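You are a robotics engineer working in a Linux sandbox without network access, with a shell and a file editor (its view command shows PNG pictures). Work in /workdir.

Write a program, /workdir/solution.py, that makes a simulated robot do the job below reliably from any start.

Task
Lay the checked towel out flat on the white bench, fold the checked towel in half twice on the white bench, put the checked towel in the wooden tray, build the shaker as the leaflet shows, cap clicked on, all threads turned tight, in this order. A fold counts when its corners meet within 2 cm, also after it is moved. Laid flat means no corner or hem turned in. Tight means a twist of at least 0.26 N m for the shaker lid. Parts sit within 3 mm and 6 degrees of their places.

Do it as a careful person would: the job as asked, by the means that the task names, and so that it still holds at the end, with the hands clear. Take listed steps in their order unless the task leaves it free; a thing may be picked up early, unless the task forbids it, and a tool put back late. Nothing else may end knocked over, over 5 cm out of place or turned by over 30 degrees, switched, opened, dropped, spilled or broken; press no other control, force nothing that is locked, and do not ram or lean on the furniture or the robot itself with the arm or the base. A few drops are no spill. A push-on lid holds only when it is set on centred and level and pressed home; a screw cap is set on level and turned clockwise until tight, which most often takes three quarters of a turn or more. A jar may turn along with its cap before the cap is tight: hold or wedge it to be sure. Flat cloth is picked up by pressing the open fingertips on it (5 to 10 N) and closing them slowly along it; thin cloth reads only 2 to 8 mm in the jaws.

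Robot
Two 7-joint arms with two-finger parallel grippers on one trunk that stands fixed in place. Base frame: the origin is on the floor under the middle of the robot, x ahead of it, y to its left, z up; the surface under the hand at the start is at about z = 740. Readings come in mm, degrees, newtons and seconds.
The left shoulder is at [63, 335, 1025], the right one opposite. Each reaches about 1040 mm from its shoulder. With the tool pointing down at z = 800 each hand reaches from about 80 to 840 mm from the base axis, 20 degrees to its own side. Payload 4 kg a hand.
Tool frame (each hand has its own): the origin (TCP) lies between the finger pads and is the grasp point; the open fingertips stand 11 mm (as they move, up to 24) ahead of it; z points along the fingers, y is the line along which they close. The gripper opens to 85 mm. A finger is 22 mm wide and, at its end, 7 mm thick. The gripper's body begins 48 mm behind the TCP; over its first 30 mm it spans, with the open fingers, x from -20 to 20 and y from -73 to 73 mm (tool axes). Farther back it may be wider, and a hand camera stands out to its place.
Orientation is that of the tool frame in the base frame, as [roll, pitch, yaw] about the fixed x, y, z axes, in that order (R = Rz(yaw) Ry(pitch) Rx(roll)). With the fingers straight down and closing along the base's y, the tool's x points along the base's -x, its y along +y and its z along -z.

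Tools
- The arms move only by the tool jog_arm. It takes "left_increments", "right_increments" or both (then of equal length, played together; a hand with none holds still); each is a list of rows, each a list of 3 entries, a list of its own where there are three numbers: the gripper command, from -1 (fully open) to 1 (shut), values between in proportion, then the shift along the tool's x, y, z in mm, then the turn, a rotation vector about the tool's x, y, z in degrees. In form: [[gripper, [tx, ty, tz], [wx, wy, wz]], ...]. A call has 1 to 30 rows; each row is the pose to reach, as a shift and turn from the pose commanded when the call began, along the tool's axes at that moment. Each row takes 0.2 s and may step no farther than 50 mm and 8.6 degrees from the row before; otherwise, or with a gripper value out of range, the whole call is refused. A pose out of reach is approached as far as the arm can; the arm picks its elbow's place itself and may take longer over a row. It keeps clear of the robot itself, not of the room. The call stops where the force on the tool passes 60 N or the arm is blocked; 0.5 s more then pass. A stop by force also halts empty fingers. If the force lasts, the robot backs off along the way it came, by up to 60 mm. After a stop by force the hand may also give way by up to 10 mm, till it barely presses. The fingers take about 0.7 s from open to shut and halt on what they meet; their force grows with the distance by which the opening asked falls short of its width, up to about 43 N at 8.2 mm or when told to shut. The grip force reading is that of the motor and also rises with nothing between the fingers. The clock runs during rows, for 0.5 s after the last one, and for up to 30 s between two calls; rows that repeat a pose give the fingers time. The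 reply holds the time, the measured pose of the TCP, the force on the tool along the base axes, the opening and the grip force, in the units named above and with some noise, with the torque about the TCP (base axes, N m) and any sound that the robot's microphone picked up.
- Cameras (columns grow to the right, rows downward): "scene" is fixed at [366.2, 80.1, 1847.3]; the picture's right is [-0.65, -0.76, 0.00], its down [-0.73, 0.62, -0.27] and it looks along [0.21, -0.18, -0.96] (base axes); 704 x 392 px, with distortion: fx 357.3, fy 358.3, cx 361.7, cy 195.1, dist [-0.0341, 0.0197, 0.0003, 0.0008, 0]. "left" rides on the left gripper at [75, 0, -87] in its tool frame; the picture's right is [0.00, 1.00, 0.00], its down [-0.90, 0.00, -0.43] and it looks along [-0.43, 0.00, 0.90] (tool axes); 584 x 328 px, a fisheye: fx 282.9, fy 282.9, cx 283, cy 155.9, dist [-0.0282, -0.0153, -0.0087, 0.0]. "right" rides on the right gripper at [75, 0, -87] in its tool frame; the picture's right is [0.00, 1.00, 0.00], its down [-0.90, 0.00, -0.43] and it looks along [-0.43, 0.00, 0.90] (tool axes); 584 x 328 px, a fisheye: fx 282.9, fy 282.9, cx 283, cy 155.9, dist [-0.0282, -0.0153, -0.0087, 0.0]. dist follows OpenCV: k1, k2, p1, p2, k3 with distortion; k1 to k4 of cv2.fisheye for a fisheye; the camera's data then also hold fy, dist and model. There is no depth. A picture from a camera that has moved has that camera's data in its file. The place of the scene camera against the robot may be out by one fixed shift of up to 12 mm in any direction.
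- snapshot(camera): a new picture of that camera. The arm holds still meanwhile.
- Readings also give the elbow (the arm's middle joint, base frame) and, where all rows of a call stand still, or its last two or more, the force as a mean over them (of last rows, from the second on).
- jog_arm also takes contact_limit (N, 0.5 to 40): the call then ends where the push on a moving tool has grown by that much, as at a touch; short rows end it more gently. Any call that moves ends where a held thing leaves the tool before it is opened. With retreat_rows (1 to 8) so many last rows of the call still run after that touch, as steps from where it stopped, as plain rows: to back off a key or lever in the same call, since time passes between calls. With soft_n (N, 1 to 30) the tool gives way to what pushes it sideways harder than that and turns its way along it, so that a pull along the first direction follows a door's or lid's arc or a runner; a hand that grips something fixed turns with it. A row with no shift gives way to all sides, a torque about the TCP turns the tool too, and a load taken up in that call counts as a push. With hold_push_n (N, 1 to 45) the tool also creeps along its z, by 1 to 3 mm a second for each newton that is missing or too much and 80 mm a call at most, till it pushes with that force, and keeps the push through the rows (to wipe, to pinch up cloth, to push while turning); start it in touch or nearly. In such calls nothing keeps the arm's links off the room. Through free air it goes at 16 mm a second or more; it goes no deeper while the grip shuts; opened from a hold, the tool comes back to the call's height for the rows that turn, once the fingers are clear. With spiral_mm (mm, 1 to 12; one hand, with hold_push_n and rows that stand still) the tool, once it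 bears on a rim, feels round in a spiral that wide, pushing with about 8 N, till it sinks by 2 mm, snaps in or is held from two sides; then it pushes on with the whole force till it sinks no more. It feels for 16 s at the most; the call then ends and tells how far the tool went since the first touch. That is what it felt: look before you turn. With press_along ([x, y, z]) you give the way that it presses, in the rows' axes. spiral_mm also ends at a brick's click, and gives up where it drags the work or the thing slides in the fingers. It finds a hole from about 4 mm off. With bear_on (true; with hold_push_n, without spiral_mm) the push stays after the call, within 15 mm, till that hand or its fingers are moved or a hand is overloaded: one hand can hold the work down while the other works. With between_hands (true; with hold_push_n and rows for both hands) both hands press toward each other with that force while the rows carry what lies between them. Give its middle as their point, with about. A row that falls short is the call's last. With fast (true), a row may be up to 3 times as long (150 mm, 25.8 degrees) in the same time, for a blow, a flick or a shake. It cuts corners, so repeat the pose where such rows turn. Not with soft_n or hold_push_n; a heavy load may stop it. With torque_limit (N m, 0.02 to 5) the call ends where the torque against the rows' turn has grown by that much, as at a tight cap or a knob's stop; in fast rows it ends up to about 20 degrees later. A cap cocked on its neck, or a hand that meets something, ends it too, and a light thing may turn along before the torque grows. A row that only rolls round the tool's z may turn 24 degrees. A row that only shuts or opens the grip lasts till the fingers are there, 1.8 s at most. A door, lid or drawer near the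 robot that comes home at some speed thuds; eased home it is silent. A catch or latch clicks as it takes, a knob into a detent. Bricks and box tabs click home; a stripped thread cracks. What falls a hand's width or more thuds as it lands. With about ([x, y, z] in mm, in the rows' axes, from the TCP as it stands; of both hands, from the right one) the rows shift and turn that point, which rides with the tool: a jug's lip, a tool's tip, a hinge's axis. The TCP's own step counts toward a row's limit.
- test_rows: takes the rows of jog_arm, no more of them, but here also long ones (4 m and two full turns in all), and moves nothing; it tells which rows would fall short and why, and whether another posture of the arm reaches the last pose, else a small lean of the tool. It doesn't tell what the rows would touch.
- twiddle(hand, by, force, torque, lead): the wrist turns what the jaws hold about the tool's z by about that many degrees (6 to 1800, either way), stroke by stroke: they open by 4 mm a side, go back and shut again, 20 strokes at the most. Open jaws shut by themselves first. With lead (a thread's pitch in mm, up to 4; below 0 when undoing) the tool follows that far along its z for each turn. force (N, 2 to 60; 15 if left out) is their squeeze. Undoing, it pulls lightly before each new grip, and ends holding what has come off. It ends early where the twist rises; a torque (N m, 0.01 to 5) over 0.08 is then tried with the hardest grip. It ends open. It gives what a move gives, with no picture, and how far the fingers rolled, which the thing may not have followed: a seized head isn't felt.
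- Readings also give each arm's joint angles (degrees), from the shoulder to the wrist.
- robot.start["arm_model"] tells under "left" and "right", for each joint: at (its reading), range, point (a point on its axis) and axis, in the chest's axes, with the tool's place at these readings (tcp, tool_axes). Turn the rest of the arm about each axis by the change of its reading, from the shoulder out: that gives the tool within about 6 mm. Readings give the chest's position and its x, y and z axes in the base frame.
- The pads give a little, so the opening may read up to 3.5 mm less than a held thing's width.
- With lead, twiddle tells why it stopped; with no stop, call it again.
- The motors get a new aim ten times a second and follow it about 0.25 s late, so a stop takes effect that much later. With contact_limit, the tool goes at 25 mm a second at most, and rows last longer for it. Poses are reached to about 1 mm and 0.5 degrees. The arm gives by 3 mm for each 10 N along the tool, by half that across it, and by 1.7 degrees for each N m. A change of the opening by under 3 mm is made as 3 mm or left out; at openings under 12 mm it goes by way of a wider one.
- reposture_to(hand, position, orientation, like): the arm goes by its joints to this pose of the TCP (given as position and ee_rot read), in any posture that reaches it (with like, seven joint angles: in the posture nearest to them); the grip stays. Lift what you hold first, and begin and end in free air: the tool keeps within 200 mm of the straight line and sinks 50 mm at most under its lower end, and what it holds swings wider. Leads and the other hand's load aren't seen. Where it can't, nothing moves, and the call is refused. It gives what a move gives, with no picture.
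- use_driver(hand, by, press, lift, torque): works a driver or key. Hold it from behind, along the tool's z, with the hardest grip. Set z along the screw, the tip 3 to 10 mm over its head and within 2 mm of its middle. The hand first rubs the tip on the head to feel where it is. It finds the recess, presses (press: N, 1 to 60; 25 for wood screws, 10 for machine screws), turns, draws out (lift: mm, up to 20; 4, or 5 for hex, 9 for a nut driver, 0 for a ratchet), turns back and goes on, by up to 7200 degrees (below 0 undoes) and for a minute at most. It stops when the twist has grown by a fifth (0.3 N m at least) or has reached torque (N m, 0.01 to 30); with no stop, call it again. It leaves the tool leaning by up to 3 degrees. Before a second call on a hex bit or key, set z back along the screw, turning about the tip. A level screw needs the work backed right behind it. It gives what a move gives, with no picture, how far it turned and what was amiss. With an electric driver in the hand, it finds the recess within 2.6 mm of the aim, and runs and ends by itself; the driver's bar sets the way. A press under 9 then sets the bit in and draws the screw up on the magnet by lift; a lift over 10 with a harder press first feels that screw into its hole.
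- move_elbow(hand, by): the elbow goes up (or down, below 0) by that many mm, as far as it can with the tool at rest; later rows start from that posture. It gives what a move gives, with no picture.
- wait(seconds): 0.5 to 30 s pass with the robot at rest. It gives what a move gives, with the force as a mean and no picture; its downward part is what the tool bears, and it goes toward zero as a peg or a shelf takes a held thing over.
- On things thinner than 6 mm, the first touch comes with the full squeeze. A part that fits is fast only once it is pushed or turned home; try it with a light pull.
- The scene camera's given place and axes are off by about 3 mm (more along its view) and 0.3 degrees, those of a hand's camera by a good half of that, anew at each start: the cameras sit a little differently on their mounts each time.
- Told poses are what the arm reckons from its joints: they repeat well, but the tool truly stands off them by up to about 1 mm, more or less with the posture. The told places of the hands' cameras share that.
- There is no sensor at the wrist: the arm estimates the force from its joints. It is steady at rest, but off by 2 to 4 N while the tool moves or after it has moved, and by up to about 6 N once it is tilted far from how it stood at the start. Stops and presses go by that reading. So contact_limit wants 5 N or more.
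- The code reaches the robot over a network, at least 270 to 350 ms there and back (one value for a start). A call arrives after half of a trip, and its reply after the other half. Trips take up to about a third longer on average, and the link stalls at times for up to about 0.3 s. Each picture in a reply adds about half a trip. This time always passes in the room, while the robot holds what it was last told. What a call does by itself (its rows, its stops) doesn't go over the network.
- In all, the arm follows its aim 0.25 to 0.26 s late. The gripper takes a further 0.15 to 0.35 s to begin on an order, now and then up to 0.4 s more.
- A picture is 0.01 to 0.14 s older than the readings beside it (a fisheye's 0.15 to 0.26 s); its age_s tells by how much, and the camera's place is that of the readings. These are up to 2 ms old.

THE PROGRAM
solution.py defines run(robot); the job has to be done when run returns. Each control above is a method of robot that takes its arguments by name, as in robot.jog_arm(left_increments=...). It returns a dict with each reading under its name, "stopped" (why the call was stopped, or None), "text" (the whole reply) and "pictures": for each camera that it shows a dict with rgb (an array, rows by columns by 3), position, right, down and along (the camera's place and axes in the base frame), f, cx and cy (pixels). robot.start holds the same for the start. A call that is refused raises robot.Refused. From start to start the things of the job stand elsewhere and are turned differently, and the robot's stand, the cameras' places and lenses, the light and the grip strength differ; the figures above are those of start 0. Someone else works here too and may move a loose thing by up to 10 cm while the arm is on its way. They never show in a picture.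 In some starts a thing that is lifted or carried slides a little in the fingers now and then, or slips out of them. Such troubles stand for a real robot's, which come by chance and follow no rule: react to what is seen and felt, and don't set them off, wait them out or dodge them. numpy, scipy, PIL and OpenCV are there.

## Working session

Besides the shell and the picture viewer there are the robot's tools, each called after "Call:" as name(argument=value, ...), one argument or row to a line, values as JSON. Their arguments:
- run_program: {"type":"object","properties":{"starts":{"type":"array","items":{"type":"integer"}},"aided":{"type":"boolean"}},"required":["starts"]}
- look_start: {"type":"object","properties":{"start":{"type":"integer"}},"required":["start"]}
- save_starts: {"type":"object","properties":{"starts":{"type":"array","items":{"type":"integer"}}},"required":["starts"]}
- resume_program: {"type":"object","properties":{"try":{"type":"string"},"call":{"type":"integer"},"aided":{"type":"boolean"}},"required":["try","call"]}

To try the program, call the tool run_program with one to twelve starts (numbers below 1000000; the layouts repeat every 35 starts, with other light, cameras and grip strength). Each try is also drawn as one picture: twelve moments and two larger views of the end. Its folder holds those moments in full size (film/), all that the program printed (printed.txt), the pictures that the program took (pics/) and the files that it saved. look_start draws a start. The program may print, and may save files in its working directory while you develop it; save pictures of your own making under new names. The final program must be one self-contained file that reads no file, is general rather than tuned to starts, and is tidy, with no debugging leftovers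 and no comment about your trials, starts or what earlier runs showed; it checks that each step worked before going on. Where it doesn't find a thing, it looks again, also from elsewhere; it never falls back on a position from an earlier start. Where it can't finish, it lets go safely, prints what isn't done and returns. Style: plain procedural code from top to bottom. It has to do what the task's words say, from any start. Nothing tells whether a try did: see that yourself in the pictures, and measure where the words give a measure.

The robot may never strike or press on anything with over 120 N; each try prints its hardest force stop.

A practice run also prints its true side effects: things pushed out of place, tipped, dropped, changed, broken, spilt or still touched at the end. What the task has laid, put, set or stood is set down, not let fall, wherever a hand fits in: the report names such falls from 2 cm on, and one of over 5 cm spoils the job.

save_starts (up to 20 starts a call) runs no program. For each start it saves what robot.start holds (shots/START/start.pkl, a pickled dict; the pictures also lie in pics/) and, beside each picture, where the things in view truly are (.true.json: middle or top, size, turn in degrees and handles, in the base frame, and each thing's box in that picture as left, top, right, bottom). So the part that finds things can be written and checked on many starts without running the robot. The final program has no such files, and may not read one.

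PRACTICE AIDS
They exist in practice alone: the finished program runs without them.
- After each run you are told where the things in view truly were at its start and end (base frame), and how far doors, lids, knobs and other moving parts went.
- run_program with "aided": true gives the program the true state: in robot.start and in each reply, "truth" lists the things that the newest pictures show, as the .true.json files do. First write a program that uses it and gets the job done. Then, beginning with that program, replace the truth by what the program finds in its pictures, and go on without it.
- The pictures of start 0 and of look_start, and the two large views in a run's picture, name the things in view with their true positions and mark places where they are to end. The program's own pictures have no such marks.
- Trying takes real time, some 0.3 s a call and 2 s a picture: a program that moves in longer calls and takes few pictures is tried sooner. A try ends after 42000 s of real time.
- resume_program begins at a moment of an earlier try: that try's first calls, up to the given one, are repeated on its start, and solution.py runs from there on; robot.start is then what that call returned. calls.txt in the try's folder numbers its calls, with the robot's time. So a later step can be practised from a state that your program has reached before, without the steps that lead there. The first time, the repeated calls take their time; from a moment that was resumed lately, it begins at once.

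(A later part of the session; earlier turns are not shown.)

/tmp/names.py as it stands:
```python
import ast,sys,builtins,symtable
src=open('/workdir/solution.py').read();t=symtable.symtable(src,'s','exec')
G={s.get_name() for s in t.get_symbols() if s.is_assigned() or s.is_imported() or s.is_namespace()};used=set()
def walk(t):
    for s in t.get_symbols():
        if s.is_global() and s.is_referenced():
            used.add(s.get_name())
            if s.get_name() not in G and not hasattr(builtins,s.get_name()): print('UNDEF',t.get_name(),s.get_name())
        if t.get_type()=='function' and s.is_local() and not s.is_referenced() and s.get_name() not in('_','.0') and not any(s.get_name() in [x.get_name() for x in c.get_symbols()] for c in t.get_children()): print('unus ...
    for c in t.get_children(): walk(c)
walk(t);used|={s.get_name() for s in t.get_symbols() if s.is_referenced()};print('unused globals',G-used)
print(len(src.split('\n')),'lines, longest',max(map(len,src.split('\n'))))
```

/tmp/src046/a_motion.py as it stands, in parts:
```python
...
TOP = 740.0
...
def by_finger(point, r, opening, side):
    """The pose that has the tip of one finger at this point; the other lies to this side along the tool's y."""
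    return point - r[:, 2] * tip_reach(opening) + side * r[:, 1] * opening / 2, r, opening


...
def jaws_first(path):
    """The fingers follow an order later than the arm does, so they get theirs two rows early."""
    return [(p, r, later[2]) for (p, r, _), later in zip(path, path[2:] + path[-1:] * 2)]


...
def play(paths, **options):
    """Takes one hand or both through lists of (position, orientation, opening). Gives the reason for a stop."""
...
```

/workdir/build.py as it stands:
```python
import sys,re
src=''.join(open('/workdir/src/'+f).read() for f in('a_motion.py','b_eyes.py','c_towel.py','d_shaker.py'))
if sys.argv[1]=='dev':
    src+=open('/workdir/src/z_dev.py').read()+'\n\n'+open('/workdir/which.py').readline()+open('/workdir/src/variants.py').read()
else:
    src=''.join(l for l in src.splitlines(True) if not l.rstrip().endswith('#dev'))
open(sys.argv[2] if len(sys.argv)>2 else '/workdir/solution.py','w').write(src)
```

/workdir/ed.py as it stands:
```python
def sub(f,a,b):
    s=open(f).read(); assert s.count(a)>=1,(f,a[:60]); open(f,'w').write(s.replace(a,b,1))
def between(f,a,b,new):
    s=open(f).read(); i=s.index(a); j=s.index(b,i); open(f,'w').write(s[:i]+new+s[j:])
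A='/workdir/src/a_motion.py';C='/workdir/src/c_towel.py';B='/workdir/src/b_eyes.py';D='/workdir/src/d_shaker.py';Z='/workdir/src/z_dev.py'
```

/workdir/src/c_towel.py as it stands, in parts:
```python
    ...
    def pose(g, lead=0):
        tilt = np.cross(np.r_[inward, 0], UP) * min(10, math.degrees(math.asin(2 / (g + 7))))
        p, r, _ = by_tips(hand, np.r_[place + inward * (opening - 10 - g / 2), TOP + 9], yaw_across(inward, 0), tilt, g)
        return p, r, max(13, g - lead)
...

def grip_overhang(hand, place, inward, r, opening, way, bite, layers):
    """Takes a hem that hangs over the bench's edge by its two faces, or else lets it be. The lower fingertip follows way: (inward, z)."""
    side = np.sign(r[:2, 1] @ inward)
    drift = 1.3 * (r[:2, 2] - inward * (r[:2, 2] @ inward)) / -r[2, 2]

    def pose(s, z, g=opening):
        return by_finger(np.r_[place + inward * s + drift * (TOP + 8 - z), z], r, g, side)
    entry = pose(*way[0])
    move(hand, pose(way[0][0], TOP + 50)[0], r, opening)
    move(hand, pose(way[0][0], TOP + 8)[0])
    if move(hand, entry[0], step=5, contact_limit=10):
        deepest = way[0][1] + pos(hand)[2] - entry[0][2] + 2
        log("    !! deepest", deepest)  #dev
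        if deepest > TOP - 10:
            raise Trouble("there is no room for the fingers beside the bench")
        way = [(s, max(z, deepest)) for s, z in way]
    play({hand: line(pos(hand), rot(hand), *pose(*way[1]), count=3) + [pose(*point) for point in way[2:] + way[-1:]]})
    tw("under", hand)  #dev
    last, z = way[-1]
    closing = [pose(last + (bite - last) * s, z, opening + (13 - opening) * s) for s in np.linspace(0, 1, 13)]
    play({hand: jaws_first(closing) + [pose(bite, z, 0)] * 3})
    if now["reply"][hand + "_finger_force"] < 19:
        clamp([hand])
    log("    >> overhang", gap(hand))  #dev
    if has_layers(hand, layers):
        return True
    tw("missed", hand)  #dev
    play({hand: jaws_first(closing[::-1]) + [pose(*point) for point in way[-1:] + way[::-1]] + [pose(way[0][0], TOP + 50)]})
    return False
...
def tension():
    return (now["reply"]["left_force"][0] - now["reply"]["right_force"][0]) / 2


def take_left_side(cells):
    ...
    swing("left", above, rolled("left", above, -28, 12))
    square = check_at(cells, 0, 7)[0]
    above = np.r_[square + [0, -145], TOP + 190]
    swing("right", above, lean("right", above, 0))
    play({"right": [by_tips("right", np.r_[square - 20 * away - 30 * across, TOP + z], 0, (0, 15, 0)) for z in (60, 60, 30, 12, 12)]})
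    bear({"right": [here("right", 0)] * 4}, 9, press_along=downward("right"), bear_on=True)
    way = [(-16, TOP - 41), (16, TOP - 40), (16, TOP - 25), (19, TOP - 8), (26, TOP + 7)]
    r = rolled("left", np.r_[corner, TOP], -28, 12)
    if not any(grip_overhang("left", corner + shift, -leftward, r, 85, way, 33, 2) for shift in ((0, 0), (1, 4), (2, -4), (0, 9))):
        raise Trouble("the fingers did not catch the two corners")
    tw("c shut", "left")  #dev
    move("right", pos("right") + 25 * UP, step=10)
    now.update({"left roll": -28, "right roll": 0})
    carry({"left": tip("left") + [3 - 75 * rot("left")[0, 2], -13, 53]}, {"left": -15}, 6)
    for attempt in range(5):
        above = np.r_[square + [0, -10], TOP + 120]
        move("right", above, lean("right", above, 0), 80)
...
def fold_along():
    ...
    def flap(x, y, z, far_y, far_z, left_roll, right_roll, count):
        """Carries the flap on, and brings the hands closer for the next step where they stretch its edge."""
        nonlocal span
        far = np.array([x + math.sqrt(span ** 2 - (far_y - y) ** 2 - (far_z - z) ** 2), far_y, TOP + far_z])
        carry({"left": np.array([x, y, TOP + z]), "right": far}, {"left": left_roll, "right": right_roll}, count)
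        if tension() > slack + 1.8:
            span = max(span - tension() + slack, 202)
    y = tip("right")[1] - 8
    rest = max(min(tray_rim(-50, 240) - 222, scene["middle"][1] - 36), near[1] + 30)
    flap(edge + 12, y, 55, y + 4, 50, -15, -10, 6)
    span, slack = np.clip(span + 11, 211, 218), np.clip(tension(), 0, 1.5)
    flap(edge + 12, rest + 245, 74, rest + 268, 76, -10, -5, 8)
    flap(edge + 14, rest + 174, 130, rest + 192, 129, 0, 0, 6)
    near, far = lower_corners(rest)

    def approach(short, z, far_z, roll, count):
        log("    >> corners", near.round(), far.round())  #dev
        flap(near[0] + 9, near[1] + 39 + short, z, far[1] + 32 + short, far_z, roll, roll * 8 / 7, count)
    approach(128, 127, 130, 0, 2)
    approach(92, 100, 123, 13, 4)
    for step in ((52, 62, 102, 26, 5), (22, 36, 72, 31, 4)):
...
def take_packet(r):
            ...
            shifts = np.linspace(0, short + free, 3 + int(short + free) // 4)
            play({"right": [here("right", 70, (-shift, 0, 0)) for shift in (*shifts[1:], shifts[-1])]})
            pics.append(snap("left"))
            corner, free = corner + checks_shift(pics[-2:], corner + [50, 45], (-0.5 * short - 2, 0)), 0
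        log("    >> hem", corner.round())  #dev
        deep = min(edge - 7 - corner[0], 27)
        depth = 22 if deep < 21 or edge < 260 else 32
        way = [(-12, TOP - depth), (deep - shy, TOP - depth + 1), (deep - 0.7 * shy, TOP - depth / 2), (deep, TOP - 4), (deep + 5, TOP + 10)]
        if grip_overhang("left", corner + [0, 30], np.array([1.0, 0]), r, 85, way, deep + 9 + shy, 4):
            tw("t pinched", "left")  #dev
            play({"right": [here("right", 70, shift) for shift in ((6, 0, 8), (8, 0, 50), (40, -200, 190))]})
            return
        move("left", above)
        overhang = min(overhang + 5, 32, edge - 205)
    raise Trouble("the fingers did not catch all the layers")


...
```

View /tmp/v.png

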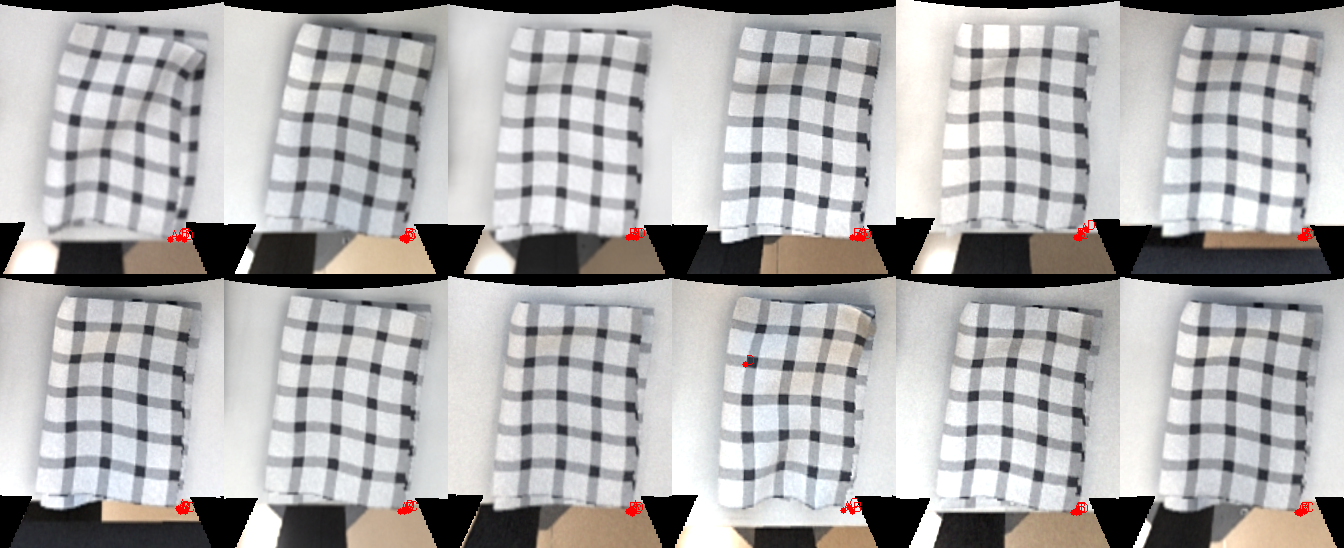

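```bash
cd /workdir; cat > /tmp/e1.py <<'E'
import sys; sys.path.insert(0,'/workdir')
from ed import *
sub(C,'''def grip_overhang(hand, place, inward, r, opening, way, bite, layers):
    """Takes a hem that hangs over the bench's edge by its two faces, or else lets it be. The lower fingertip follows way: (inward, z)."""''',
'''def grip_overhang(hand, place, inward, r, opening, way, onward, layers):
    """Takes a hem that hangs over the bench's edge by its two faces, or else lets it be.
    The lower fingertip follows way, a list of (inward, z), and goes onward by (x, y) while the fingers close."""''')
sub(C,'''    def pose(s, z, g=opening):
        return by_finger(np.r_[place + inward * s + drift * (TOP + 8 - z), z], r, g, side)''',
'''    def pose(s, z, g=opening, share=0.0):
        return by_finger(np.r_[place + inward * s + drift * (TOP + 8 - z) + np.multiply(onward, share), z], r, g, side)''')
sub(C,'''    last, z = way[-1]
    closing = [pose(last + (bite - last) * s, z, opening + (13 - opening) * s) for s in np.linspace(0, 1, 13)]
    play({hand: jaws_first(closing) + [pose(bite, z, 0)] * 3})''',
'''    closing = [pose(*way[-1], opening + (13 - opening) * s, s) for s in np.linspace(0, 1, 13)]
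    play({hand: jaws_first(closing) + [pose(*way[-1], 0, 1)] * 3})''')
sub(C,'-leftward, r, 85, way, 33, 2)','-leftward, r, 85, way, (5, -7), 2)')
sub(C,'r, 85, way, deep + 9 + shy, 4)','r, 85, way, (4 + shy, 0), 4)')
sub(C,'span = max(span - tension() + slack, 202)','span = max(span - tension() + slack, 198)')
sub(C,'np.clip(span + 11, 211, 218)','np.clip(span + 11, 207, 214)')
sub(C,'flap(near[0] + 9, near[1]','flap(near[0] + 13, near[1]')
sub(C,'flap(edge + 12, y, 55','flap(edge + 16, y, 55')
sub(C,'flap(edge + 12, rest + 245','flap(edge + 16, rest + 245')
sub(C,'flap(edge + 14, rest + 174','flap(edge + 18, rest + 174')
E
python3 /tmp/e1.py; cat > src/variants.py <<'E'
CAP = 1e9
TOWEL_ONLY = True
VARIANTS = {}
E
python3 build.py dev; python3 /tmp/names.py | grep -v unused; rm -rf /tmp/src047; cp -r src /tmp/src047
```

```text
UNDEF cap_trial CAPS
1916 lines, longest 5734
```

Call:
run_program(
  starts=[27,1,4,5,6,7,8,10,11,12,13,30],
  aided=true,
)

```text
start 27: the program ran to its end; ended at 303 s after 135 calls; force stops 0; side effects: none; picture: runs/047_start27/film.png
truly, at the start (base frame, mm): checked towel middle [604.0, -70.0, 743.0], its own corners [[397.0, 93.0, 744.0], [636.0, -79.0, 743.0], [773.0, -248.0, 741.0], [538.0, -53.0, 742.0]], 57% lying open; white bench top [730.0, 260.0, 740.0], turned -90.0 degrees; linen tray top [641.0, 288.0, 746.0], turned -82.0 degrees; shaker bottle middle [646.0, -349.0, 823.0], turned -88.0 degrees; wire mixing ball middle [464.0, -275.0, 768.0], turned -88.0 degrees; strainer middle [554.0, -272.0, 767.0], turned -88.0 degrees; carry ring middle [555.0, -356.0, 752.0], turned -88.0 degrees; shaker lid middle [404.0, -348.0, 764.0], turned 65.0 degrees; spout cap middle [828.0, -358.0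, 750.0], turned -16.0 degrees; grey draining board middle [555.0, -314.0, 746.0], turned -88.0 degrees; wooden tray middle [641.0, 288.0, 752.0], turned -82.0 degrees
truly, at the end (base frame, mm): checked towel middle [646.0, 280.0, 751.0], its own corners [[551.0, 193.0, 753.0], [541.0, 194.0, 747.0], [544.0, 193.0, 748.0], [559.0, 187.0, 750.0]], 27% lying open; white bench top [730.0, 260.0, 740.0], turned -90.0 degrees; linen tray top [641.0, 288.0, 746.0], turned -82.0 degrees; shaker bottle middle [646.0, -349.0, 823.0], turned -88.0 degrees; wire mixing ball middle [464.0, -275.0, 768.0], turned -88.0 degrees; strainer middle [554.0, -272.0, 767.0], turned -88.0 degrees; carry ring middle [555.0, -356.0, 752.0], turned -88.0 degrees; shaker lid middle [404.0, -348.0, 764.0], turned 65.0 degrees; spout cap middle [828.0, -358.0, 750.0], turned -16.0 degrees; wooden tray middle [641.0, 288.0, 752.0], turned -82.0 degrees; grey draining board middle [555.0, -314.0, 746.0], turned -88.0 degrees; pink t-shirt middle [571.0, 533.0, 773.0], its own corners (two of the hem, then the upper outer ends) [[566.0, 535.0, 768.0], [570.0, 507.0, 741.0], [589.0, 582.0, 741.0], [615.0, 434.0, 741.0]], the middle of its top edge [643.0, 523.0, 742.0], 18% lying open; shaker leaflet middle [946.0, -87.0, 873.0], turned -92.0 degrees

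start 1: the program ran to its end; ended at 292 s after 129 calls; force stops 0; side effects: none; picture: runs/047_start1/film.png
truly, at the start (base frame, mm): checked towel middle [604.0, -120.0, 743.0], its own corners [[397.0, 43.0, 744.0], [636.0, -129.0, 743.0], [773.0, -298.0, 741.0], [538.0, -103.0, 742.0]], 57% lying open; white bench top [730.0, 210.0, 740.0], turned -90.0 degrees; linen tray top [607.0, 223.0, 746.0], turned -98.0 degrees; shaker bottle middle [650.0, -398.0, 823.0], turned -90.0 degrees; wire mixing ball middle [470.0, -318.0, 768.0], turned -90.0 degrees; strainer middle [560.0, -318.0, 767.0], turned -90.0 degrees; carry ring middle [558.0, -402.0, 752.0], turned -90.0 degrees; shaker lid middle [446.0, -442.0, 765.0], turned -126.0 degrees; spout cap middle [748.0, -433.0, 750.0], turned 161.0 degrees; grey draining board middle [560.0, -360.0, 746.0], turned -90.0 degrees
truly, at the end (base frame, mm): checked towel middle [612.0, 210.0, 750.0], its own corners [[489.0, 170.0, 751.0], [489.0, 166.0, 747.0], [490.0, 163.0, 748.0], [490.0, 165.0, 750.0]], 27% lying open; white bench top [730.0, 210.0, 740.0], turned -90.0 degrees; linen tray top [607.0, 223.0, 746.0], turned -98.0 degrees; shaker bottle middle [650.0, -398.0, 823.0], turned -90.0 degrees; wire mixing ball middle [470.0, -318.0, 768.0], turned -90.0 degrees; strainer middle [560.0, -318.0, 767.0], turned -90.0 degrees; carry ring middle [558.0, -402.0, 752.0], turned -90.0 degrees; shaker lid middle [446.0, -442.0, 765.0], turned -126.0 degrees; spout cap middle [748.0, -433.0, 750.0], turned 161.0 degrees; wooden tray middle [607.0, 223.0, 752.0], turned -98.0 degrees; grey draining board middle [560.0, -360.0, 746.0], turned -90.0 degrees; shaker leaflet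 middle [938.0, -220.0, 873.0], turned -84.0 degrees; pink t-shirt middle [571.0, 483.0, 773.0], its own corners (two of the hem, then the upper outer ends) [[566.0, 485.0, 768.0], [570.0, 457.0, 741.0], [589.0, 532.0, 741.0], [615.0, 384.0, 741.0]], the middle of its top edge [643.0, 473.0, 742.0], 18% lying open

start 4: the program ran to its end; ended at 301 s after 137 calls; force stops 0; side effects: none; picture: runs/047_start4/film.png
truly, at the start (base frame, mm): checked towel middle [554.0, -120.0, 743.0], its own corners [[347.0, 43.0, 744.0], [586.0, -129.0, 743.0], [723.0, -298.0, 741.0], [488.0, -103.0, 742.0]], 57% lying open; white bench top [680.0, 210.0, 740.0], turned -90.0 degrees; linen tray top [584.0, 244.0, 746.0], turned -79.0 degrees; shaker bottle middle [739.0, -370.0, 806.0], turned -86.0 degrees; wire mixing ball middle [421.0, -414.0, 767.0], turned -33.0 degrees; strainer middle [510.0, -318.0, 767.0], turned -90.0 degrees; carry ring middle [488.0, -427.0, 752.0], turned -120.0 degrees; shaker lid middle [364.0, -418.0, 764.0], turned 78.0 degrees; spout cap middle [597.0, -418.0, 758.0], turned 103.0 degrees; grey draining board middle [510.0, -360.0, 746.0], turned -90.0 degrees
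truly, at the end (base frame, mm): checked towel middle [587.0, 236.0, 750.0], its own corners [[488.0, 150.0, 750.0], [487.0, 153.0, 747.0], [488.0, 150.0, 749.0], [492.0, 146.0, 749.0]], 27% lying open; white bench top [680.0, 210.0, 740.0], turned -90.0 degrees; linen tray top [584.0, 244.0, 746.0], turned -79.0 degrees; shaker bottle middle [739.0, -370.0, 806.0], turned -86.0 degrees; wire mixing ball middle [421.0, -414.0, 767.0], turned -33.0 degrees; strainer middle [510.0, -318.0, 767.0], turned -90.0 degrees; carry ring middle [488.0, -427.0, 752.0], turned -120.0 degrees; shaker lid middle [364.0, -418.0, 764.0], turned 78.0 degrees; spout cap middle [597.0, -418.0, 758.0], turned 103.0 degrees; wooden tray middle [584.0, 244.0, 752.0], turned -79.0 degrees; grey draining board middle [510.0, -360.0, 746.0], turned -90.0 degrees; shaker leaflet middle [880.0, -240.0, 873.0], turned -96.0 degrees; pink t-shirt middle [521.0, 483.0, 773.0], its own corners (two of the hem, then the upper outer ends) [[516.0, 485.0, 768.0], [520.0, 457.0, 741.0], [539.0, 532.0, 741.0], [565.0, 384.0, 741.0]], the middle of its top edge [593.0, 473.0, 742.0], 18% lying open

start 5: the program ran to its end; ended at 568 s after 242 calls; force stops 0; side effects: none; picture: runs/047_start5/film.png
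truly, at the start (base frame, mm): checked towel middle [604.0, -170.0, 743.0], its own corners [[397.0, -7.0, 744.0], [636.0, -179.0, 743.0], [773.0, -348.0, 741.0], [538.0, -153.0, 742.0]], 57% lying open; white bench top [730.0, 160.0, 740.0], turned -90.0 degrees; linen tray top [548.0, 141.0, 746.0], turned -89.0 degrees; shaker bottle middle [650.0, -448.0, 823.0], turned -90.0 degrees; wire mixing ball middle [401.0, -376.0, 759.0], turned -83.0 degrees; strainer middle [560.0, -368.0, 767.0], turned -90.0 degrees; carry ring middle [558.0, -452.0, 752.0], turned -90.0 degrees; shaker lid middle [462.0, -452.0, 767.0], turned -90.0 degrees; spout cap middle [783.0, -435.0, 750.0], turned 170.0 degrees; wooden tray middle [548.0, 141.0, 752.0], turned -89.0 degrees; grey draining board middle [560.0, -410.0, 746.0], turned -90.0 degrees
truly, at the end (base frame, mm): checked towel middle [552.0, 147.0, 751.0], its own corners [[438.0, 91.0, 751.0], [425.0, 102.0, 747.0], [439.0, 80.0, 747.0], [438.0, 99.0, 751.0]], 27% lying open; white bench top [730.0, 160.0, 740.0], turned -90.0 degrees; linen tray top [548.0, 154.0, 746.0], turned -89.0 degrees; shaker bottle middle [650.0, -448.0, 823.0], turned -90.0 degrees; wire mixing ball middle [393.0, -410.0, 759.0], turned 134.0 degrees; strainer middle [562.0, -370.0, 767.0], turned -90.0 degrees; carry ring middle [559.0, -452.0, 752.0], turned -90.0 degrees; shaker lid middle [462.0, -452.0, 767.0], turned -90.0 degrees; spout cap middle [783.0, -435.0, 750.0], turned 170.0 degrees; grey draining board middle [560.0, -410.0, 746.0], turned -90.0 degrees; wooden tray middle [548.0, 154.0, 752.0], turned -89.0 degrees; shaker leaflet middle [935.0, -255.0, 873.0], turned -94.0 degrees; pink t-shirt middle [571.0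, 433.0, 773.0], its own corners (two of the hem, then the upper outer ends) [[566.0, 435.0, 768.0], [570.0, 407.0, 741.0], [589.0, 482.0, 741.0], [615.0, 334.0, 741.0]], the middle of its top edge [643.0, 423.0, 742.0], 18% lying open

start 6: the program ran to its end; ended at 394 s after 163 calls; force stops 0; side effects: none; picture: runs/047_start6/film.png
truly, at the start (base frame, mm): checked towel middle [554.0, -120.0, 743.0], its own corners [[347.0, 43.0, 744.0], [586.0, -129.0, 743.0], [723.0, -298.0, 741.0], [488.0, -103.0, 742.0]], 57% lying open; white bench top [680.0, 210.0, 740.0], turned -90.0 degrees; linen tray top [570.0, 249.0, 746.0], turned -93.0 degrees; shaker bottle middle [653.0, -436.0, 823.0], turned 28.0 degrees; wire mixing ball middle [444.0, -251.0, 759.0], turned 13.0 degrees; strainer middle [523.0, -329.0, 767.0], turned -88.0 degrees; carry ring middle [524.0, -413.0, 752.0], turned -88.0 degrees; shaker lid middle [417.0, -468.0, 763.0], turned 53.0 degrees; spout cap middle [608.0, -327.0, 758.0], turned -88.0 degrees; grey draining board middle [524.0, -371.0, 746.0], turned -88.0 degrees
truly, at the end (base frame, mm): checked towel middle [570.0, 237.0, 751.0], its own corners [[448.0, 195.0, 752.0], [454.0, 185.0, 747.0], [451.0, 187.0, 748.0], [452.0, 182.0, 752.0]], 27% lying open; white bench top [680.0, 210.0, 740.0], turned -90.0 degrees; linen tray top [570.0, 249.0, 746.0], turned -93.0 degrees; shaker bottle middle [653.0, -436.0, 823.0], turned 28.0 degrees; wire mixing ball middle [685.0, -308.0, 759.0], turned 13.0 degrees; strainer middle [523.0, -329.0, 767.0], turned -88.0 degrees; carry ring middle [524.0, -413.0, 752.0], turned -88.0 degrees; shaker lid middle [417.0, -468.0, 763.0], turned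 53.0 degrees; spout cap middle [608.0, -327.0, 758.0], turned -88.0 degrees; wooden tray middle [570.0, 249.0, 752.0], turned -93.0 degrees; grey draining board middle [524.0, -371.0, 746.0], turned -88.0 degrees; pink t-shirt middle [521.0, 483.0, 773.0], its own corners (two of the hem, then the upper outer ends) [[516.0, 484.0, 768.0], [520.0, 457.0, 741.0], [539.0, 532.0, 741.0], [565.0, 384.0, 741.0]], the middle of its top edge [593.0, 473.0, 742.0], 18% lying open; shaker leaflet middle [887.0, -193.0, 873.0], turned -98.0 degrees

start 7: the program ran to its end; ended at 334 s after 137 calls; force stops 0; side effects: none; picture: runs/047_start7/film.png
truly, at the start (base frame, mm): checked towel middle [554.0, -120.0, 743.0], its own corners [[347.0, 43.0, 744.0], [586.0, -129.0, 743.0], [723.0, -298.0, 741.0], [488.0, -103.0, 742.0]], 57% lying open; white bench top [680.0, 210.0, 740.0], turned -90.0 degrees; linen tray top [652.0, 212.0, 746.0], turned -116.0 degrees; shaker bottle middle [618.0, -389.0, 823.0], turned -174.0 degrees; wire mixing ball middle [386.0, -332.0, 767.0], turned -121.0 degrees; strainer middle [503.0, -319.0, 767.0], turned -91.0 degrees; carry ring middle [501.0, -403.0, 752.0], turned -91.0 degrees; shaker lid middle [404.0, -402.0, 767.0], turned -91.0 degrees; spout cap middle [588.0, -320.0, 758.0], turned -91.0 degrees; grey draining board middle [503.0, -361.0, 746.0], turned -91.0 degrees; wooden tray middle [652.0, 212.0, 752.0], turned -116.0 degrees
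truly, at the end (base frame, mm): checked towel middle [652.0, 212.0, 750.0], its own corners [[522.0, 209.0, 751.0], [525.0, 215.0, 747.0], [524.0, 212.0, 748.0], [522.0, 207.0, 749.0]], 27% lying open; white bench top [680.0, 210.0, 740.0], turned -90.0 degrees; linen tray top [658.0, 226.0, 746.0], turned -116.0 degrees; shaker bottle middle [618.0, -389.0, 823.0], turned -174.0 degrees; wire mixing ball middle [386.0, -332.0, 767.0], turned -121.0 degrees; strainer middle [503.0, -319.0, 767.0], turned -91.0 degrees; carry ring middle [501.0, -403.0, 752.0], turned -91.0 degrees; shaker lid middle [404.0, -402.0, 767.0], turned -91.0 degrees; spout cap middle [588.0, -320.0, 758.0], turned -91.0 degrees; wooden tray middle [658.0, 226.0, 752.0], turned -116.0 degrees; grey draining board middle [503.0, -361.0, 746.0], turned -91.0 degrees; shaker leaflet middle [874.0, -229.0, 873.0], turned -92.0 degrees; pink t-shirt middle [521.0, 483.0, 773.0], its own corners (two of the hem, then the upper outer ends) [[516.0, 485.0, 768.0], [520.0, 457.0, 741.0], [539.0, 532.0, 741.0], [565.0, 385.0, 741.0]], the middle of its top edge [593.0, 473.0, 742.0], 17% lying open

start 8: the program ran to its end; ended at 333 s after 140 calls; force stops 0; side effects: none; picture: runs/047_start8/film.png
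truly, at the start (base frame, mm): checked towel middle [604.0, -120.0, 743.0], its own corners [[397.0, 43.0, 744.0], [636.0, -129.0, 743.0], [773.0, -298.0, 741.0], [538.0, -103.0, 742.0]], 57% lying open; white bench top [730.0, 210.0, 740.0], turned -90.0 degrees; linen tray top [602.0, 245.0, 746.0], turned -100.0 degrees; shaker bottle middle [773.0, -424.0, 769.0], turned -79.0 degrees; wire mixing ball middle [499.0, -334.0, 767.0], turned -71.0 degrees; strainer middle [768.0, -340.0, 759.0], turned 55.0 degrees; carry ring middle [558.0, -402.0, 752.0], turned -90.0 degrees; shaker lid middle [417.0, -445.0, 763.0], turned -110.0 degrees; spout cap middle [637.0, -384.0, 758.0], turned -10.0 degrees; grey draining board middle [560.0, -360.0, 746.0], turned -90.0 degrees
truly, at the end (base frame, mm): checked towel middle [598.0, 236.0, 750.0], its own corners [[476.0, 201.0, 755.0], [474.0, 200.0, 747.0], [473.0, 197.0, 748.0], [474.0, 195.0, 751.0]], 27% lying open; white bench top [730.0, 210.0, 740.0], turned -90.0 degrees; linen tray top [602.0, 245.0, 746.0], turned -100.0 degrees; shaker bottle middle [773.0, -424.0, 769.0], turned -79.0 degrees; wire mixing ball middle [499.0, -334.0, 767.0], turned -71.0 degrees; strainer middle [768.0, -340.0, 759.0], turned 55.0 degrees; carry ring middle [558.0, -402.0, 752.0], turned -90.0 degrees; shaker lid middle [417.0, -445.0, 763.0], turned -110.0 degrees; spout cap middle [637.0, -384.0, 758.0], turned -10.0 degrees; wooden tray middle [602.0, 245.0, 752.0], turned -100.0 degrees; grey draining board middle [560.0, -360.0, 746.0], turned -90.0 degrees; shaker leaflet middle [935.0, -223.0, 873.0], turned -86.0 degrees; pink t-shirt middle [571.0, 483.0, 773.0], its own corners (two of the hem, then the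 upper outer ends) [[566.0, 485.0, 768.0], [570.0, 457.0, 741.0], [589.0, 532.0, 741.0], [615.0, 384.0, 741.0]], the middle of its top edge [643.0, 473.0, 742.0], 18% lying open

start 10: the program ran to its end; ended at 337 s after 144 calls; force stops 0; side effects: none; picture: runs/047_start10/film.png
truly, at the start (base frame, mm): checked towel middle [504.0, -120.0, 743.0], its own corners [[297.0, 43.0, 744.0], [536.0, -129.0, 743.0], [673.0, -298.0, 741.0], [438.0, -103.0, 742.0]], 57% lying open; white bench top [630.0, 210.0, 740.0], turned -90.0 degrees; linen tray top [560.0, 210.0, 746.0], turned -70.0 degrees; shaker bottle middle [569.0, -399.0, 823.0], turned 139.0 degrees; wire mixing ball middle [370.0, -318.0, 768.0], turned -90.0 degrees; strainer middle [460.0, -318.0, 767.0], turned -90.0 degrees; carry ring middle [458.0, -402.0, 752.0], turned -90.0 degrees; shaker lid middle [322.0, -447.0, 763.0], turned -115.0 degrees; spout cap middle [647.0, -356.0, 750.0], turned 178.0 degrees; wooden tray middle [560.0, 210.0, 752.0], turned -70.0 degrees; grey draining board middle [460.0, -360.0, 746.0], turned -90.0 degrees; shaker leaflet middle [829.0, -195.0, 873.0], turned -81.0 degrees
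truly, at the end (base frame, mm): checked towel middle [544.0, 233.0, 750.0], its own corners [[460.0, 132.0, 752.0], [455.0, 138.0, 747.0], [457.0, 137.0, 748.0], [465.0, 129.0, 749.0]], 27% lying open; white bench top [630.0, 210.0, 740.0], turned -90.0 degrees; linen tray top [548.0, 246.0, 746.0], turned -70.0 degrees; shaker bottle middle [569.0, -399.0, 823.0], turned 139.0 degrees; wire mixing ball middle [370.0, -318.0, 768.0], turned -90.0 degrees; strainer middle [460.0, -318.0, 767.0], turned -90.0 degrees; carry ring middle [458.0, -402.0, 752.0], turned -90.0 degrees; shaker lid middle [322.0, -447.0, 763.0], turned -115.0 degrees; spout cap middle [647.0, -356.0, 750.0], turned 178.0 degrees; wooden tray middle [548.0, 246.0, 752.0], turned -70.0 degrees; grey draining board middle [460.0, -360.0, 746.0], turned -90.0 degrees; pink t-shirt middle [471.0, 483.0, 773.0], its own corners (two of the hem, then the upper outer ends) [[466.0, 485.0, 768.0], [470.0, 457.0, 741.0], [489.0, 532.0, 741.0], [515.0, 384.0, 741.0]], the middle of its top edge [543.0, 473.0, 742.0], 18% lying open; shaker leaflet middle [847.0, -196.0, 873.0], turned -85.0 degrees

start 11: the program ran to its end; ended at 327 s after 134 calls; force stops 0; side effects: none; picture: runs/047_start11/film.png
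truly, at the start (base frame, mm): checked towel middle [504.0, -220.0, 743.0], its own corners [[297.0, -57.0, 744.0], [536.0, -229.0, 743.0], [673.0, -398.0, 741.0], [438.0, -203.0, 742.0]], 57% lying open; white bench top [630.0, 110.0, 740.0], turned -90.0 degrees; linen tray top [595.0, 62.0, 746.0], turned -88.0 degrees; shaker bottle middle [550.0, -451.0, 823.0], turned -75.0 degrees; wire mixing ball middle [338.0, -453.0, 767.0], turned 34.0 degrees; strainer middle [460.0, -418.0, 767.0], turned -90.0 degrees; carry ring middle [458.0, -502.0, 752.0], turned -90.0 degrees; shaker lid middle [343.0, -545.0, 764.0], turned 120.0 degrees; spout cap middle [663.0, -490.0, 750.0], turned 34.0 degrees; grey draining board middle [460.0, -460.0, 746.0], turned -90.0 degrees; wooden tray middle [595.0, 62.0, 752.0], turned -88.0 degrees
truly, at the end (base frame, mm): checked towel middle [596.0, 95.0, 751.0], its own corners [[477.0, 40.0, 753.0], [486.0, 32.0, 747.0], [482.0, 33.0, 748.0], [480.0, 31.0, 750.0]], 27% lying open; white bench top [630.0, 110.0, 740.0], turned -90.0 degrees; linen tray top [594.0, 105.0, 746.0], turned -89.0 degrees; shaker bottle middle [550.0, -451.0, 823.0], turned -75.0 degrees; wire mixing ball middle [338.0, -453.0, 767.0], turned 34.0 degrees; strainer middle [460.0, -418.0, 767.0], turned -90.0 degrees; carry ring middle [458.0, -502.0, 752.0], turned -90.0 degrees; shaker lid middle [343.0, -545.0, 764.0], turned 120.0 degrees; spout cap middle [663.0, -490.0, 750.0], turned 34.0 degrees; wooden tray middle [594.0, 105.0, 752.0], turned -89.0 degrees; grey draining board middle [460.0, -460.0, 746.0], turned -90.0 degrees; shaker leaflet middle [830.0, -311.0, 873.0], turned -88.0 degrees; pink t-shirt middle [471.0, 383.0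, 773.0], its own corners (two of the hem, then the upper outer ends) [[466.0, 385.0, 768.0], [470.0, 357.0, 741.0], [489.0, 432.0, 741.0], [515.0, 284.0, 741.0]], the middle of its top edge [543.0, 373.0, 742.0], 18% lying open

start 12: the program ran to its end; ended at 346 s after 154 calls; force stops 0; side effects: none; picture: runs/047_start12/film.png
truly, at the start (base frame, mm): checked towel middle [554.0, -120.0, 743.0], its own corners [[347.0, 43.0, 744.0], [586.0, -129.0, 743.0], [723.0, -298.0, 741.0], [488.0, -103.0, 742.0]], 57% lying open; white bench top [680.0, 210.0, 740.0], turned -90.0 degrees; linen tray top [601.0, 196.0, 746.0], turned -94.0 degrees; shaker bottle middle [692.0, -368.0, 815.0], turned -129.0 degrees; wire mixing ball middle [430.0, -367.0, 767.0], turned 108.0 degrees; strainer middle [517.0, -321.0, 767.0], turned -87.0 degrees; carry ring middle [567.0, -411.0, 752.0], turned 131.0 degrees; shaker lid middle [422.0, -444.0, 767.0], turned -91.0 degrees; spout cap middle [346.0, -375.0, 750.0], turned 140.0 degrees; grey draining board middle [519.0, -363.0, 746.0], turned -87.0 degrees; wooden tray middle [601.0, 196.0, 752.0], turned -94.0 degrees
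truly, at the end (base frame, mm): checked towel middle [605.0, 191.0, 751.0], its own corners [[489.0, 137.0, 752.0], [491.0, 137.0, 747.0], [492.0, 137.0, 749.0], [489.0, 131.0, 752.0]], 26% lying open; white bench top [680.0, 210.0, 740.0], turned -90.0 degrees; linen tray top [601.0, 204.0, 746.0], turned -93.0 degrees; shaker bottle middle [692.0, -368.0, 815.0], turned -129.0 degrees; wire mixing ball middle [430.0, -367.0, 767.0], turned 108.0 degrees; strainer middle [517.0, -321.0, 767.0], turned -87.0 degrees; carry ring middle [567.0, -411.0, 752.0], turned 131.0 degrees; shaker lid middle [422.0, -444.0, 767.0], turned -91.0 degrees; spout cap middle [346.0, -375.0, 750.0], turned 140.0 degrees; wooden tray middle [601.0, 204.0, 752.0], turned -93.0 degrees; grey draining board middle [519.0, -363.0, 746.0], turned -87.0 degrees; shaker leaflet middle [884.0, -174.0, 873.0], turned -86.0 degrees; pink t-shirt middle [521.0, 483.0, 773.0], its own corners (two of the hem, then the upper outer ends) [[516.0, 485.0, 768.0], [520.0, 457.0, 741.0], [539.0, 532.0, 741.0], [565.0, 384.0, 741.0]], the middle of its top edge [593.0, 473.0, 742.0], 18% lying open

start 13: the program ran to its end; ended at 327 s after 139 calls; force stops 0; side effects: none; picture: runs/047_start13/film.png
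truly, at the start (base frame, mm): checked towel middle [504.0, -120.0, 743.0], its own corners [[297.0, 43.0, 744.0], [536.0, -129.0, 743.0], [673.0, -298.0, 741.0], [438.0, -103.0, 742.0]], 57% lying open; white bench top [630.0, 210.0, 740.0], turned -90.0 degrees; linen tray top [523.0, 216.0, 746.0], turned -93.0 degrees; shaker bottle middle [707.0, -437.0, 769.0], turned 82.0 degrees; wire mixing ball middle [370.0, -318.0, 768.0], turned -90.0 degrees; strainer middle [631.0, -365.0, 759.0], turned 91.0 degrees; carry ring middle [458.0, -402.0, 752.0], turned -90.0 degrees; shaker lid middle [362.0, -402.0, 767.0], turned -90.0 degrees; spout cap middle [296.0, -473.0, 750.0], turned -153.0 degrees; wooden tray middle [523.0, 216.0, 752.0], turned -93.0 degrees; grey draining board middle [460.0, -360.0, 746.0], turned -90.0 degrees
truly, at the end (base frame, mm): checked towel middle [506.0, 202.0, 754.0], its own corners [[396.0, 141.0, 757.0], [398.0, 138.0, 747.0], [399.0, 139.0, 749.0], [406.0, 118.0, 766.0]], 26% lying open; white bench top [630.0, 210.0, 740.0], turned -90.0 degrees; linen tray top [523.0, 216.0, 746.0], turned -93.0 degrees; shaker bottle middle [707.0, -436.0, 768.0], turned 81.0 degrees; wire mixing ball middle [370.0, -318.0, 768.0], turned -90.0 degrees; strainer middle [631.0, -365.0, 759.0], turned 91.0 degrees; carry ring middle [458.0, -402.0, 752.0], turned -90.0 degrees; shaker lid middle [362.0, -402.0, 767.0], turned -90.0 degrees; spout cap middle [296.0, -473.0, 750.0], turned -153.0 degrees; wooden tray middle [523.0, 216.0, 752.0], turned -93.0 degrees; grey draining board middle [460.0, -360.0, 746.0], turned -90.0 degrees; shaker leaflet middle [838.0, -210.0, 873.0], turned -95.0 degrees; pink t-shirt middle [471.0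, 483.0, 773.0], its own corners (two of the hem, then the upper outer ends) [[466.0, 485.0, 768.0], [470.0, 457.0, 741.0], [489.0, 532.0, 741.0], [515.0, 384.0, 741.0]], the middle of its top edge [543.0, 473.0, 742.0], 18% lying open

start 30: the program ran to its end; ended at 339 s after 150 calls; force stops 0; side effects: none; picture: runs/047_start30/film.png
truly, at the start (base frame, mm): checked towel middle [454.0, -120.0, 743.0], its own corners [[247.0, 43.0, 744.0], [486.0, -129.0, 743.0], [623.0, -298.0, 741.0], [388.0, -103.0, 742.0]], 57% lying open; white bench top [580.0, 210.0, 740.0], turned -90.0 degrees; linen tray top [418.0, 215.0, 746.0], turned -101.0 degrees; shaker bottle middle [499.0, -418.0, 823.0], turned -95.0 degrees; wire mixing ball middle [321.0, -233.0, 759.0], turned -136.0 degrees; strainer middle [584.0, -320.0, 759.0], turned -178.0 degrees; carry ring middle [415.0, -433.0, 752.0], turned -176.0 degrees; shaker lid middle [312.0, -402.0, 767.0], turned -90.0 degrees; spout cap middle [394.0, -337.0, 758.0], turned 34.0 degrees; grey draining board middle [410.0, -360.0, 746.0], turned -90.0 degrees; wooden tray middle [418.0, 215.0, 752.0], turned -101.0 degrees; shaker leaflet middle [756.0, -185.0, 873.0], turned -90.0 degrees
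truly, at the end (base frame, mm): checked towel middle [408.0, 210.0, 750.0], its own corners [[285.0, 179.0, 754.0], [283.0, 172.0, 747.0], [285.0, 171.0, 748.0], [285.0, 173.0, 752.0]], 27% lying open; white bench top [580.0, 210.0, 740.0], turned -90.0 degrees; linen tray top [418.0, 215.0, 746.0], turned -101.0 degrees; shaker bottle middle [499.0, -418.0, 823.0], turned -95.0 degrees; wire mixing ball middle [449.0, -308.0, 767.0], turned -136.0 degrees; strainer middle [584.0, -320.0, 759.0], turned -178.0 degrees; carry ring middle [415.0, -433.0, 752.0], turned -176.0 degrees; shaker lid middle [312.0, -402.0, 767.0], turned -90.0 degrees; spout cap middle [394.0, -337.0, 758.0], turned 34.0 degrees; wooden tray middle [418.0, 215.0, 752.0], turned -101.0 degrees; grey draining board middle [410.0, -360.0, 746.0], turned -90.0 degrees; shaker leaflet middle [784.0, -185.0, 873.0], turned -90.0 degrees; pink t-shirt middle [421.0, 483.0, 773.0], its own corners (two of the hem, then the upper outer ends) [[416.0, 485.0, 768.0], [420.0, 457.0, 741.0], [439.0, 532.0, 741.0], [465.0, 384.0, 741.0]], the middle of its top edge [493.0, 473.0, 742.0], 18% lying open
```

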